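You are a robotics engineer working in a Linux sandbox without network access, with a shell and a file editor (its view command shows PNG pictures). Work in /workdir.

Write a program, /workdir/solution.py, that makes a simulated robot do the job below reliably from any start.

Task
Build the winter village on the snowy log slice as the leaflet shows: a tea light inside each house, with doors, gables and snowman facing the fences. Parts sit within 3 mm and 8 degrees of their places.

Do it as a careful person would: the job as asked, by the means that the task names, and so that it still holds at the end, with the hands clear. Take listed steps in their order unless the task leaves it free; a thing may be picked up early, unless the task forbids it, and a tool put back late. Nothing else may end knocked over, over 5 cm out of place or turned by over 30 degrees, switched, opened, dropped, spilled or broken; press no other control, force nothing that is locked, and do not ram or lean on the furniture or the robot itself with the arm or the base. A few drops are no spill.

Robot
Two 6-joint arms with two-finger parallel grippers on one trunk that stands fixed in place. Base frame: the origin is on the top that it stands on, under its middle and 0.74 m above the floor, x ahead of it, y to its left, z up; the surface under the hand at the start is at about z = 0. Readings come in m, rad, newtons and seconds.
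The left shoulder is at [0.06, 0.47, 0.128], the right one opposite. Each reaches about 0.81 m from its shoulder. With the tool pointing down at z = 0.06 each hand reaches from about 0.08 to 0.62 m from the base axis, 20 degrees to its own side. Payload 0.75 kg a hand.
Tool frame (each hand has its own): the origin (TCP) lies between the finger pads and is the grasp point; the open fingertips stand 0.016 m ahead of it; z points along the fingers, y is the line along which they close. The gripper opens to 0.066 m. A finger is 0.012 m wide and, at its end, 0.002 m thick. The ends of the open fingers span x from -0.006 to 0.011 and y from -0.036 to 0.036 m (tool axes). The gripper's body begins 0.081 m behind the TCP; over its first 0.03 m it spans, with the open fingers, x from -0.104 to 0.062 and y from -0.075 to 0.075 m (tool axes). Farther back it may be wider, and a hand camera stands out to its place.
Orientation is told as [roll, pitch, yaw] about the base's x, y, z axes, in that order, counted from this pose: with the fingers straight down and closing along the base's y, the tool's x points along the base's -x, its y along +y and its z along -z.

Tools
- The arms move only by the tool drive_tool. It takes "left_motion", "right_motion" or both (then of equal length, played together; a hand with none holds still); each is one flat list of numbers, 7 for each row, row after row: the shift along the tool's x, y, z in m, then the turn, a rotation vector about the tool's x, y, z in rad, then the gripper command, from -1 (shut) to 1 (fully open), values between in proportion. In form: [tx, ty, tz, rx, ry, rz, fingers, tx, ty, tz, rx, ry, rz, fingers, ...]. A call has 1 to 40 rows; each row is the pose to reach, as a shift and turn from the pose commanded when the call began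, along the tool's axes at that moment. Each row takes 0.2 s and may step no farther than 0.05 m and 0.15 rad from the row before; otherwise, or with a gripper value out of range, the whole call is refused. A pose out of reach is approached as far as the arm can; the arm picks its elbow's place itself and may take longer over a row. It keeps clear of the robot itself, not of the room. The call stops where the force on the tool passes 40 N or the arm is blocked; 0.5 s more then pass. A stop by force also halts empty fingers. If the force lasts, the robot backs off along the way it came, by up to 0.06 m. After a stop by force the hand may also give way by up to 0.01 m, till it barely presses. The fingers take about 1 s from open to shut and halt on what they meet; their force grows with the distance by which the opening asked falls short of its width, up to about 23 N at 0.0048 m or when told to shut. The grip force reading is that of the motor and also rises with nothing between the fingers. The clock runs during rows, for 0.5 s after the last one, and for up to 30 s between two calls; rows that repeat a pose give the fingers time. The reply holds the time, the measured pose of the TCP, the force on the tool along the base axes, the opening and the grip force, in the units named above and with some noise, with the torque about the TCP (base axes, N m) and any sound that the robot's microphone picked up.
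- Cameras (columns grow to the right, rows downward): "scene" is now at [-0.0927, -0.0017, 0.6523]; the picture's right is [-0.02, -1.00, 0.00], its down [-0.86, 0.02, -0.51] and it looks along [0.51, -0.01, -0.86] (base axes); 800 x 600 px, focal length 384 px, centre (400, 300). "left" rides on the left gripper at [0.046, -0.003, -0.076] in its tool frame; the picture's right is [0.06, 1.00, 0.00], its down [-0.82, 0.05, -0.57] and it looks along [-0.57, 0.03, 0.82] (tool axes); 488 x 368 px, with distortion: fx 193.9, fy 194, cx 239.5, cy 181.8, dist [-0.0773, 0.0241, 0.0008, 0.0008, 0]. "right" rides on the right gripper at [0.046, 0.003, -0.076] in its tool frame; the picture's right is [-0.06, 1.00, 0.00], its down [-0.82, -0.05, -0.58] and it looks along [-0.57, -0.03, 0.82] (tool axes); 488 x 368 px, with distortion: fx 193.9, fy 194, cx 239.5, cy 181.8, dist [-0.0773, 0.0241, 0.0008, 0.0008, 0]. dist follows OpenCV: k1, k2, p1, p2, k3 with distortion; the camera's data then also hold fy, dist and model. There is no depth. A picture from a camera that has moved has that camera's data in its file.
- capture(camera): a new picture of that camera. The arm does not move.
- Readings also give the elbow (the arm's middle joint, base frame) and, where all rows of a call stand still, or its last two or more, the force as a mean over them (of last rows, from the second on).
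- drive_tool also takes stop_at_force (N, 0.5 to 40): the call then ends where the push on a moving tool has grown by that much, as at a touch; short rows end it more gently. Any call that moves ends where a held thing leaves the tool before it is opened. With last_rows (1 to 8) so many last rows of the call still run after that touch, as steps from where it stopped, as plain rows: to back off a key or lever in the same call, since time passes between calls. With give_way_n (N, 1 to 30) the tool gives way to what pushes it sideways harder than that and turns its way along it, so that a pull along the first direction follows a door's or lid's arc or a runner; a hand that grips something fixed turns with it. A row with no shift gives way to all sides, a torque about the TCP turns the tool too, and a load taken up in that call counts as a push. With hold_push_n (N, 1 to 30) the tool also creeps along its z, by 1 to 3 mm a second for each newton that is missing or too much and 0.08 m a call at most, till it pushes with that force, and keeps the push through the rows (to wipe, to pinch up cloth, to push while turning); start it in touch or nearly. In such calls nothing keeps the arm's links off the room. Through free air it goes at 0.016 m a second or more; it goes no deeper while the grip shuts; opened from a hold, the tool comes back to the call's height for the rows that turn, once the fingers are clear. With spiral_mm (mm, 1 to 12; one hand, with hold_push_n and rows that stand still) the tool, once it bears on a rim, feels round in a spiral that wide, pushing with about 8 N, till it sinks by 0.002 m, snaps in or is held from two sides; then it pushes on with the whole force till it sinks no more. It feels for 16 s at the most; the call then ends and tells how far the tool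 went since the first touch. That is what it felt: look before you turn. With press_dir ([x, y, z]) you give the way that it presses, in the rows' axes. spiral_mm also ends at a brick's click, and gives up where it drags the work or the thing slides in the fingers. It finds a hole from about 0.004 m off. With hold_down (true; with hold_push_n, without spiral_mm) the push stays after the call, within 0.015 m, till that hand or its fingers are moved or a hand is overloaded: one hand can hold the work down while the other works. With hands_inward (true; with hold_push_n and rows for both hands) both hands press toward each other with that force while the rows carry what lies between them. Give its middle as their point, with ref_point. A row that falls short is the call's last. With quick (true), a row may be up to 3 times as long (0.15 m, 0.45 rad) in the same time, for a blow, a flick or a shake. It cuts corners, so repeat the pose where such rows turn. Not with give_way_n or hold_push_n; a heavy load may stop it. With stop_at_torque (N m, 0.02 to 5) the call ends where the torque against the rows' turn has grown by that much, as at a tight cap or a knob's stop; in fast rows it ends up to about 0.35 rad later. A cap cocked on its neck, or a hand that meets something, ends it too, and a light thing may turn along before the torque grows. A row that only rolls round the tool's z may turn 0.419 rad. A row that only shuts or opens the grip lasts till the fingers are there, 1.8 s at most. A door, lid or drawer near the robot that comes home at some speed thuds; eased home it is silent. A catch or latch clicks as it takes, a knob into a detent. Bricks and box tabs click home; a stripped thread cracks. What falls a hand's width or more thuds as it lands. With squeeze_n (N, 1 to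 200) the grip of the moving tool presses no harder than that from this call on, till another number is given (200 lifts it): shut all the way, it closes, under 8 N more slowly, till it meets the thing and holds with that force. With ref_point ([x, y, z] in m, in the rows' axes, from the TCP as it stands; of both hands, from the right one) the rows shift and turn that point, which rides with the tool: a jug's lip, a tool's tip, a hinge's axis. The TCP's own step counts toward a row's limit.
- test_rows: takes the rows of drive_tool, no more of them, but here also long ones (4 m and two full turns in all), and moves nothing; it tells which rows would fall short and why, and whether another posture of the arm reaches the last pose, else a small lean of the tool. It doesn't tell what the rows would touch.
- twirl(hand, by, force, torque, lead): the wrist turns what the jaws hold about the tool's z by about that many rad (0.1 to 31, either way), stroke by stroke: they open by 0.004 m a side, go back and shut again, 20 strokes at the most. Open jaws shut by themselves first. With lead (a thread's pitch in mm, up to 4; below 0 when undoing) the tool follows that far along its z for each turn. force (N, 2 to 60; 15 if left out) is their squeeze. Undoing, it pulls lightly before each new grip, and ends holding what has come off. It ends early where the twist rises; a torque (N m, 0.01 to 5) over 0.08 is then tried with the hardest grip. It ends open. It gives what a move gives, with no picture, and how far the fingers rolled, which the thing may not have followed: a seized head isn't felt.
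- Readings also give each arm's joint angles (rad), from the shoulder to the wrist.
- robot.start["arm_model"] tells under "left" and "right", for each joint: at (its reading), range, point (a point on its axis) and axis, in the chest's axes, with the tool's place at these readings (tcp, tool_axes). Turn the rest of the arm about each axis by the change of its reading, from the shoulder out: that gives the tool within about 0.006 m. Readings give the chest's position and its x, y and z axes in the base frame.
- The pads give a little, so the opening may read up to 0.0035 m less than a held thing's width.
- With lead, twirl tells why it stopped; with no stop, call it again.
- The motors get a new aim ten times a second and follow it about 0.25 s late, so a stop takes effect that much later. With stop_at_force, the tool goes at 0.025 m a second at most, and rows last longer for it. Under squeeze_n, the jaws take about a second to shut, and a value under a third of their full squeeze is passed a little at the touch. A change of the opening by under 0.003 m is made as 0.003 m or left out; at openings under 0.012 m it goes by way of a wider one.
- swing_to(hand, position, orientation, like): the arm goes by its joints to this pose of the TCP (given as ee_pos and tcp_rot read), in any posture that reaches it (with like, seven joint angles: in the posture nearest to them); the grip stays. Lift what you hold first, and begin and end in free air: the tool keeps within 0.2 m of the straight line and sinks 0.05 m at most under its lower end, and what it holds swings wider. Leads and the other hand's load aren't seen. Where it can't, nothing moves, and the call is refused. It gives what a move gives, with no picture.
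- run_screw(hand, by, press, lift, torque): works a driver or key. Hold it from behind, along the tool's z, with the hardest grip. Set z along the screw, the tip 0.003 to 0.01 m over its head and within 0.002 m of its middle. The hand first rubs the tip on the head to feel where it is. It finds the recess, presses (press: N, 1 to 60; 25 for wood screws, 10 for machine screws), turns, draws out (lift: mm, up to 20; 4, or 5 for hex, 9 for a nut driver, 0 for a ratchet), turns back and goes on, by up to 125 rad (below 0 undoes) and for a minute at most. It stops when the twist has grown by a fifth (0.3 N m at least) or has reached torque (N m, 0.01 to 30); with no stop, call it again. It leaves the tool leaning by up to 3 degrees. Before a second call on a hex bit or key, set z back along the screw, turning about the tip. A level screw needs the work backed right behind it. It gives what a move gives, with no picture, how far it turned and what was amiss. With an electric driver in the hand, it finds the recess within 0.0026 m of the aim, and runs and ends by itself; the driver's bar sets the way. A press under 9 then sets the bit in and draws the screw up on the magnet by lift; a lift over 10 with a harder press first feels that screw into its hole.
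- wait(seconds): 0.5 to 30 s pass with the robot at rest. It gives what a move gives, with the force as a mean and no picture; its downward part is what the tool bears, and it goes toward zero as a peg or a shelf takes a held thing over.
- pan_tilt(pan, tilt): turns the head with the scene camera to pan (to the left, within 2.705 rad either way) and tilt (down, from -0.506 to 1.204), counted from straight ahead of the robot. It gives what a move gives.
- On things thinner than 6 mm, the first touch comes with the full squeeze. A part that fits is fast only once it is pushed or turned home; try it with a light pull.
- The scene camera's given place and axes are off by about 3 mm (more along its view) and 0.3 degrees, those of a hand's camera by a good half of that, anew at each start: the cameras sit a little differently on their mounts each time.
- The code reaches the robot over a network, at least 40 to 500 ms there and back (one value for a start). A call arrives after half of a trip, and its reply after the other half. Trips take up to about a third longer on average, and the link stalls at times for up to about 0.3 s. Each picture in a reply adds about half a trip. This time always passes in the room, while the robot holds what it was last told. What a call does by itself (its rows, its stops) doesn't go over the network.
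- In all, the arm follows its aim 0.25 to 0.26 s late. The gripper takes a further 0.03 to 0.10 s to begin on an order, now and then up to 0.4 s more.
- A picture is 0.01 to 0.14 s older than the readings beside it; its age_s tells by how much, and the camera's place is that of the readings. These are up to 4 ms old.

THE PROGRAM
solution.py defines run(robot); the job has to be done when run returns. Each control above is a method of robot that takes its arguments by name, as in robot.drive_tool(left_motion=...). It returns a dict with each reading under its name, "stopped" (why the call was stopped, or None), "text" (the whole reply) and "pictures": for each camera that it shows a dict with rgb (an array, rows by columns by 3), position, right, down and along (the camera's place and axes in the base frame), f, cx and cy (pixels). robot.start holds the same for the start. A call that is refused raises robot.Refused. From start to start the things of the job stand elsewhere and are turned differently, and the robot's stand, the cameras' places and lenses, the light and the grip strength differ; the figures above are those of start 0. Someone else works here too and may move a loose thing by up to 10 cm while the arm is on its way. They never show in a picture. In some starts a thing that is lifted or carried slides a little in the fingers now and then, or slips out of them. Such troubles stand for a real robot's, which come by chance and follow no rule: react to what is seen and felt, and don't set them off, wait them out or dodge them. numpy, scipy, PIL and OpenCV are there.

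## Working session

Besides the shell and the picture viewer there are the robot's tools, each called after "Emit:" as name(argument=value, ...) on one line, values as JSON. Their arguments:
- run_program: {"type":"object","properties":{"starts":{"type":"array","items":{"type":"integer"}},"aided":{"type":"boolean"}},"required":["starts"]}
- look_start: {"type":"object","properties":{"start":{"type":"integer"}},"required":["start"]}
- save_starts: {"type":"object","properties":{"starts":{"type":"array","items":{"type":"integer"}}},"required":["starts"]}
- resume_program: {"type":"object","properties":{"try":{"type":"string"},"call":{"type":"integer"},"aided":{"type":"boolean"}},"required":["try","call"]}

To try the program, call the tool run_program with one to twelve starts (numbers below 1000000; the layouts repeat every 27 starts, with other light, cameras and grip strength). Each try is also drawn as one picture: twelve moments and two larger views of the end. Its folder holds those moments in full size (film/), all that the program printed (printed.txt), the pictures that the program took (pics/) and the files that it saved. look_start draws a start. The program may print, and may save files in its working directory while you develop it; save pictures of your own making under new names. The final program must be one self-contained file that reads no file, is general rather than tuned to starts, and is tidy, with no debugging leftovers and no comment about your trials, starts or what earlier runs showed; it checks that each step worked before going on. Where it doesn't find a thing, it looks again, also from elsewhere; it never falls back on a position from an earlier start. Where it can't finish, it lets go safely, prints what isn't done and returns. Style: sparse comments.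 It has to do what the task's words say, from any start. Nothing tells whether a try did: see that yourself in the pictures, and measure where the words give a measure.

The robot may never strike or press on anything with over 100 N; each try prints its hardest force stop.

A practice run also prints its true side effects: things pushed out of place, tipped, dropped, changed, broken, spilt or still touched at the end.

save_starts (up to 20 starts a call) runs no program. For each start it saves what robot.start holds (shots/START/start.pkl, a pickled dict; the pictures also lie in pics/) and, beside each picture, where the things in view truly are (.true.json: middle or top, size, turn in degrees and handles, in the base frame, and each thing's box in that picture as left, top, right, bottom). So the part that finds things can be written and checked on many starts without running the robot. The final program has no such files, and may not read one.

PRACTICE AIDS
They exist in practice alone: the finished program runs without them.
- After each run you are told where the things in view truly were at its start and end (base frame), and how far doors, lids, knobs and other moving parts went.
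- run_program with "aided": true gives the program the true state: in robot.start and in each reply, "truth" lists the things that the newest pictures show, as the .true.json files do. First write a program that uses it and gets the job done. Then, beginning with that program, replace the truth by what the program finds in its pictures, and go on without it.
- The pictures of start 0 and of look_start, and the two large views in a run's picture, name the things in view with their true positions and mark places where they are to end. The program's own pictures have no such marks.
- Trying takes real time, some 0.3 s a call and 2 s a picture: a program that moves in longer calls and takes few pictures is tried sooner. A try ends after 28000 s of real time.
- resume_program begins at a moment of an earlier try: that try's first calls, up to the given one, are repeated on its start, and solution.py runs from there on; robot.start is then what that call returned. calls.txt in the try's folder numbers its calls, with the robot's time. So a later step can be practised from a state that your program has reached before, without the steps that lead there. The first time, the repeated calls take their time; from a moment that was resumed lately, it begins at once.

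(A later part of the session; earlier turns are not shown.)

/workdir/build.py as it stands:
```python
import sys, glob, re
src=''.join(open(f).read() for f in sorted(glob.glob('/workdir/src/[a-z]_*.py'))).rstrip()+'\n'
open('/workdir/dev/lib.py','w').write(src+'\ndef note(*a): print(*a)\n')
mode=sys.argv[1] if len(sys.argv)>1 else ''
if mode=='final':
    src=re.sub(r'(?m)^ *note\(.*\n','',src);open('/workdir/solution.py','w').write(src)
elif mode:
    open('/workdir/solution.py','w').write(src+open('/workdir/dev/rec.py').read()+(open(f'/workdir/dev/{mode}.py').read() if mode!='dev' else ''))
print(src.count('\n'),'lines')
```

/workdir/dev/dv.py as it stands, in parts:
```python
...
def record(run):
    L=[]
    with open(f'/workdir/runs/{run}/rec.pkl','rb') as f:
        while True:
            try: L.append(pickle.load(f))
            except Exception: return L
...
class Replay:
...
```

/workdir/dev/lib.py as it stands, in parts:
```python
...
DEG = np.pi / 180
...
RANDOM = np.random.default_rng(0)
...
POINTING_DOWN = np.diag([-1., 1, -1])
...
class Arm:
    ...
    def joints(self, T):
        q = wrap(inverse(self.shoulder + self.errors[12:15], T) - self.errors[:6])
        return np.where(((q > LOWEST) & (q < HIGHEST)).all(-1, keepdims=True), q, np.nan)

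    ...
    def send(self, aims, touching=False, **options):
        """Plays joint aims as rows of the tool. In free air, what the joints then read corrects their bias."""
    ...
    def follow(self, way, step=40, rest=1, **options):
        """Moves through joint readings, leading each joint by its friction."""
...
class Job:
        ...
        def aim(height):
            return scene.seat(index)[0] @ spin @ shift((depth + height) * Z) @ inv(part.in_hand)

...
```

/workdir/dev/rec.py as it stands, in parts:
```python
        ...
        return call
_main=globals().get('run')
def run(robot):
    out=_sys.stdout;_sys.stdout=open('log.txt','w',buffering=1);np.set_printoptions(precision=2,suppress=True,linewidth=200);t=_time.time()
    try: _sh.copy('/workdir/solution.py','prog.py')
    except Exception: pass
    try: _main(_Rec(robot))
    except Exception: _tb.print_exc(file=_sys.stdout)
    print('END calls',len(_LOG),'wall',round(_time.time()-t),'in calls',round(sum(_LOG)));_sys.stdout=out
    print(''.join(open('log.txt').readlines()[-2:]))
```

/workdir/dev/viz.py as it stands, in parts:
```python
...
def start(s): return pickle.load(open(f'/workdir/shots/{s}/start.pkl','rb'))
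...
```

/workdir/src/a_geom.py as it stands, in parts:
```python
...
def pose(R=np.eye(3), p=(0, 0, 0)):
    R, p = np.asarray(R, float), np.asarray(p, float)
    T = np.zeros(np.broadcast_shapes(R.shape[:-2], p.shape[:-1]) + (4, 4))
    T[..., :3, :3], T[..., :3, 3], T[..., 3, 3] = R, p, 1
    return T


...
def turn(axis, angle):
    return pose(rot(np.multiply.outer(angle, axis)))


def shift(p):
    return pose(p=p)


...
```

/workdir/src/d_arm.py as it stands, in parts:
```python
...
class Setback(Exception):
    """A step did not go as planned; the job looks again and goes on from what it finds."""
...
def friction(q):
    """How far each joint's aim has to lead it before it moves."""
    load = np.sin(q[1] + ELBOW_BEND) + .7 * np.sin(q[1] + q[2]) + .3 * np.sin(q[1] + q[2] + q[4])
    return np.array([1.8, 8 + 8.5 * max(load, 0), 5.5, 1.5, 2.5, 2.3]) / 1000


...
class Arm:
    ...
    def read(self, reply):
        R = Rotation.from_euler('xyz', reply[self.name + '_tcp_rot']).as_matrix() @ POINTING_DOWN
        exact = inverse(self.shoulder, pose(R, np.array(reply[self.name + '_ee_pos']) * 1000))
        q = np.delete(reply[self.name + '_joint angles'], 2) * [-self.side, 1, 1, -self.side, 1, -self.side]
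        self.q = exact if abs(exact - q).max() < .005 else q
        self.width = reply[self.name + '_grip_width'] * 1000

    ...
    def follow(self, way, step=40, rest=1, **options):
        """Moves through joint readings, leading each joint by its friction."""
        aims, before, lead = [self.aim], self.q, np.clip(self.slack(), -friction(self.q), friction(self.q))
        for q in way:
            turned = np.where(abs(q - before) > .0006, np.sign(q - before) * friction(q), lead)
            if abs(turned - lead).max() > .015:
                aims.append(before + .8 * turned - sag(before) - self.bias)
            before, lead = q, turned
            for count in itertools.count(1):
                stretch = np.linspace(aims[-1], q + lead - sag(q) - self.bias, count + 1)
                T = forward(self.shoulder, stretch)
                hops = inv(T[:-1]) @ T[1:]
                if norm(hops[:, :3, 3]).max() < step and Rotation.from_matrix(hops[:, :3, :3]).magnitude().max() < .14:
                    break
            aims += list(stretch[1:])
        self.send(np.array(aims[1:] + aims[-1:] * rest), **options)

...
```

```bash
cd /workdir/dev; export OMP_NUM_THREADS=1 OPENBLAS_NUM_THREADS=1; cat > g1.py <<'E'
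from dv import *
import re,sys
for run in ('012_start1','012_start2'):
    L=record(run)
    for line in open(f'/workdir/runs/{run}/log.txt'):
        m=re.match(r'\[(\d+)\] lower (\S+) (\S+) (\S+)',line)
        if m:
            i=int(m[1])-1;n,k,r,dt=L[i];name='left' if 'left_motion' in k else 'right'
            prev=[L[j][2] for j in range(i-1,i-4,-1) if L[j][0]=='drive_tool'][0]
            print(i,name[0],m[2],m[3],m[4],'lag %.1f'%(float(m[3])-float(m[4])),'F',r[name+'_wrist_force'],'before',prev[name+'_wrist_force'], 'reach %d'%np.hypot(r[name+'_ee_pos'][0]*1e3-60,abs(r[name+'_ee_pos'][1]*1e3-(470 if name=='left' else -470))))
    break
E
python g1.py; python - <<'E'
from dv import *
L=record('012_start1');print(L[53][2]['text']);print(L[53][2].keys())
L=record('012_start3');print(L[87][2]['text'])
E
```

```text
52 l 4.28 10 7.05 lag 3.0 F [-1.9, 3.7, 6.3] before [0.5, -0.2, 0.3] reach 481
53 l 4.28 17.05 7.57 lag 9.5 F [-4.7, 3.9, 13.0] before [-1.9, 3.7, 6.3] reach 481
74 l 3.72 10 5.45 lag 4.5 F [-0.9, -0.1, 7.0] before [0.8, -0.9, 0.1] reach 563
75 l 3.72 15.45 5.65 lag 9.8 F [-3.0, 2.4, 11.2] before [-0.9, -0.1, 7.0] reach 563
100 l 4.82 10 5.38 lag 4.6 F [0.8, -0.9, 2.3] before [2.7, -5.2, -0.2] reach 630
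101 l 4.82 15.38 6.38 lag 9.0 F [-2.1, 6.0, 5.7] before [0.8, -0.9, 2.3] reach 631
123 l 3.54 10 2.63 lag 7.4 F [-4.3, 6.8, 8.6] before [0.3, -0.9, 1.1] reach 480
133 l 4.82 10 5.99 lag 4.0 F [-2.8, 2.4, 4.0] before [-1.9, 2.1, -0.6] reach 480
134 l 4.82 15.99 6.99 lag 9.0 F [-6.2, 5.1, 11.0] before [-2.8, 2.4, 4.0] reach 480
161 l -0.03 10.03 1.83 lag 8.2 F [-4.3, 7.6, 6.4] before [1.8, -1.2, 0.9] reach 564
169 l 1.92 10 5.25 lag 4.8 F [-2.7, 3.4, 4.8] before [0.3, -1.3, 1.0] reach 564
170 l 1.92 15.25 6.05 lag 9.2 F [-2.5, 0.4, 9.5] before [-2.7, 3.4, 4.8] reach 565
198 l -0.87 10.87 2.43 lag 8.4 F [-4.9, 8.5, 7.7] before [-1.6, 2.8, 0.2] reach 626
205 l 7.17 10 0.70 lag 9.3 F [-3.2, 5.5, 4.7] before [0.4, -0.2, -1.2] reach 628
216 l 1.73 10 1.15 lag 8.8 F [-2.4, 3.8, 5.6] before [-0.5, -1.4, 1.4] reach 626
226 l 7.64 10 0.92 lag 9.1 F [-6.8, 8.9, 7.1] before [3.2, -3.5, -0.8] reach 628
236 l 4.56 10 0.68 lag 9.3 F [-3.5, 6.7, 6.5] before [2.6, -2.4, -1.4] reach 626
242 l 5.52 10 1.01 lag 9.0 F [-2.4, 3.8, 5.1] before [0.2, -1.7, -1.6] reach 626
250 l 1.89 10 1.79 lag 8.2 F [-1.9, 5.2, 5.9] before [0.0, 0.1, 0.3] reach 627
304 l 4.24 10 5.12 lag 4.9 F [-3.2, 4.4, 3.3] before [3.2, -5.3, -0.9] reach 624
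305 l 4.24 15.12 5.46 lag 9.7 F [-4.0, 6.7, 4.5] before [-3.2, 4.4, 3.3] reach 625
330 r -1.63 11.63 3.67 lag 8.0 F [-0.1, -3.2, 5.6] before [-2.4, -3.3, -0.8] reach 620
341 r 4.20 10 3.81 lag 6.2 F [-2.9, -1.4, 3.5] before [0.0, -0.2, -1.7] reach 619
342 r 4.20 13.81 3.82 lag 10.0 F [-3.0, -3.3, 5.6] before [-2.9, -1.4, 3.5] reach 619
370 r 6.67 10 4.73 lag 5.3 F [-3.8, -4.8, 6.1] before [0.9, 0.4, -1.2] reach 577
371 r 6.67 14.73 4.91 lag 9.8 F [-1.9, -1.1, 9.0] before [-3.8, -4.8, 6.1] reach 577
397 r 0.24 10 14.15 lag -4.2 F [-2.4, -3.7, 11.8] before [-1.7, -3.0, 0.2] reach 474
422 l 4.09 10 4.31 lag 5.7 F [-3.6, 4.4, 2.3] before [3.1, -5.0, -0.3] reach 610
423 l 4.09 14.31 4.60 lag 9.7 F [-1.8, 4.1, 4.6] before [-3.6, 4.4, 2.3] reach 610
483 r 5.51 10 4.41 lag 5.6 F [-2.6, -0.7, 11.3] before [-0.2, -0.2, 1.6] reach 339
484 r 5.51 14.41 5.92 lag 8.5 F [-5.2, -1.0, 17.5] before [-2.6, -0.7, 11.3] reach 339
510 r 2.98 10 7.74 lag 2.3 F [-0.2, -0.4, 1.3] before [-1.4, -0.4, 0.4] reach 535
511 r 2.98 17.74 8.41 lag 9.3 F [-1.3, -0.6, 6.6] before [-0.2, -0.4, 1.3] reach 536
536 l 1.93 10 8.22 lag 1.8 F [-1.8, -0.9, 1.4] before [-2.1, 1.2, -0.3] reach 526
537 l 1.93 18.22 10.12 lag 8.1 F [-1.2, 0.8, 7.0] before [-1.8, -0.9, 1.4] reach 526
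562 l 0.79 10 7.99 lag 2.0 F [0.8, -0.1, 0.7] before [0.0, -0.8, 0.5] reach 428
563 l 0.79 17.99 11.37 lag 6.6 F [-0.8, 2.7, 8.0] before [0.8, -0.1, 0.7] reach 428
564 l 0.79 21.37 19.21 lag 2.2 F [-0.1, 2.0, 4.7] before [-0.8, 2.7, 8.0] reach 427
589 r 4.30 10 3.46 lag 6.5 F [-1.5, -3.5, 8.8] before [-0.5, 0.1, 1.1] reach 428
590 r 4.30 13.46 13.13 lag 0.3 F [1.3, -3.0, 3.8] before [-1.5, -3.5, 8.8] reach 425
591 r 4.30 23.13 20.67 lag 2.5 F [1.6, -1.5, 2.9] before [1.3, -3.0, 3.8] reach 427
618 r -0.61 10.61 9.35 lag 1.3 F [0.5, 1.2, 1.3] before [-0.4, -1.3, -0.1] reach 508
619 r -0.61 19.35 13.06 lag 6.3 F [-1.3, -2.5, 7.4] before [0.5, 1.2, 1.3] reach 509
620 r -0.61 23.06 19.08 lag 4.0 F [-2.2, -3.7, 5.5] before [-1.3, -2.5, 7.4] reach 508
694 r 3.71 10 8.43 lag 1.6 F [1.1, 0.8, 1.3] before [0.5, 0.7, 1.9] reach 427
695 r 3.71 18.43 11.46 lag 7.0 F [-1.2, -3.9, 8.7] before [1.1, 0.8, 1.3] reach 427
696 r 3.71 21.46 13.58 lag 7.9 F [-2.0, -2.0, 9.5] before [-1.2, -3.9, 8.7] reach 427
time_s: 103.7
left_ee_pos: [0.3493, 0.0845, 0.056]
left_tcp_rot: [0.021, 0.015, -0.991]
left_wrist_force: [-4.7, 3.9, 13.0]
left_torque: [0.19, 0.1, -0.01]
left_grip_width: 0.0338
left_grip_force: 10.4
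left_joint angles: [0.935, 0.529, 0.0, 1.388, -0.023, 1.241, -0.049]
left_elbow: [0.18, 0.307, 0.3569]
right_ee_pos: [0.2973, -0.4289, 0.2195]
right_tcp_rot: [-0.024, 0.014, -0.014]
right_wrist_force: [0.4, -0.1, -2.0]
right_torque: [0.04, -0.09, -0.01]
right_grip_width: 0.066
right_grip_force: 0.1
right_joint angles: [0.188, -0.377, 0.0, 1.979, -0.021, 1.559, 0.201]
right_elbow: [0.0059, -0.4799, 0.429]
left joints allow a turn about the tool's z of: [2.967, -2.967]
chest position: [0.0001, -0.0001, 0.1281]
chest axes: [[1.0, 0.0, 0.0001], [0.0, 1.0, 0.0], [-0.0001, 0.0, 1.0]]
head pan, tilt: [0.058, 0.997]
dict_keys(['stopped', 'text', 'time_s', 'left_ee_pos', 'left_tcp_rot', 'left_wrist_force', 'left_torque', 'left_grip_width', 'left_grip_force', 'left_joint angles', 'left_elbow', 'right_ee_pos', 'right_tcp_rot', 'right_wrist_force', 'right_torque', 'right_grip_width', 'right_grip_force', 'right_joint angles', 'right_elbow', "left joints allow a turn about the tool's z of", 'chest position', 'chest axes', 'head pan, tilt', 'pictures'])
time_s: 161.7
left_ee_pos: [0.2112, 0.421, 0.076]
left_tcp_rot: [-0.031, -0.445, 1.517]
left_wrist_force: [3.1, -1.9, 7.0]
left_torque: [0.08, 0.29, 0.11]
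left_grip_width: 0.0564
left_grip_force: 0.3
left_joint angles: [0.764, -0.363, 0.0, 2.55, -0.372, 1.253, 2.443]
left_elbow: [0.023, 0.5052, 0.4301]
left hand out of reach, approached as far as the arm can: row 1 (row 1: the arm would meet the robot's body; short by 0.006 m and 0.0 rad)
right_ee_pos: [0.296, -0.4223, 0.2218]
right_tcp_rot: [0.145, -0.007, -0.096]
right_wrist_force: [0.8, 0.4, -2.1]
right_torque: [0.01, -0.06, 0.01]
right_grip_width: 0.0659
right_grip_force: 0.0
right_joint angles: [0.082, -0.417, 0.0, 2.011, 0.141, 1.517, 0.171]
right_elbow: [-0.0072, -0.4748, 0.4261]
left joints allow a turn about the tool's z of: [0.0, 0.0]
chest position: [-0.0, 0.0001, 0.128]
chest axes: [[1.0, 0.0, 0.0], [0.0, 1.0, 0.0], [0.0, 0.0, 1.0]]
head pan, tilt: [0.047, 1.159]
```

```bash
cd /workdir; cat dev/x3.py; cat > dev/x4.py <<'E'
def _main(robot):
    import pickle
    out=[]
    arm=Arm(robot,'left');other=Arm(robot,'right')
    other.follow([other.joints(shift([300,-430,220])@pose(POINTING_DOWN))])
    kinds={'A':[-20,0],'B':[20,0],'C':[-13,0],'D':[14,-10,7,-4,0],'E':[-35,0],'F':[-20,-20,0],'G':[-20,-10,0],'H':[20,20,0],'I':[-16,-16,16,16,0]}
    for lean in (0,30):
        q0=arm.joints(shift([350,0,190])@turn(Z,-60*DEG)@turn(Y,-lean*DEG)@pose(POINTING_DOWN))
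        arm.follow([q0]);a0=arm.aim.copy();m=np.array([.5,0,1,1,1,1])
        for rep in range(8):
            for k,seq in kinds.items():
                a=a0+RANDOM.uniform(-.004,.004,6)*m
                arm.send(a+np.array(seq)[:,None]*m/1000,touching=True);q1=arm.q
                out.append((lean,k,a,q1))
    pickle.dump(out,open('out.pkl','wb'))
E
python build.py x4
```

```text
PATIENCE=2
1615 lines
```

Emit:
run_program(starts=[1,2,3])

```text
start 1: the simulator could not run this start; take another

start 2: the simulator could not run this start; take another

start 3: the simulator could not run this start; take another
```

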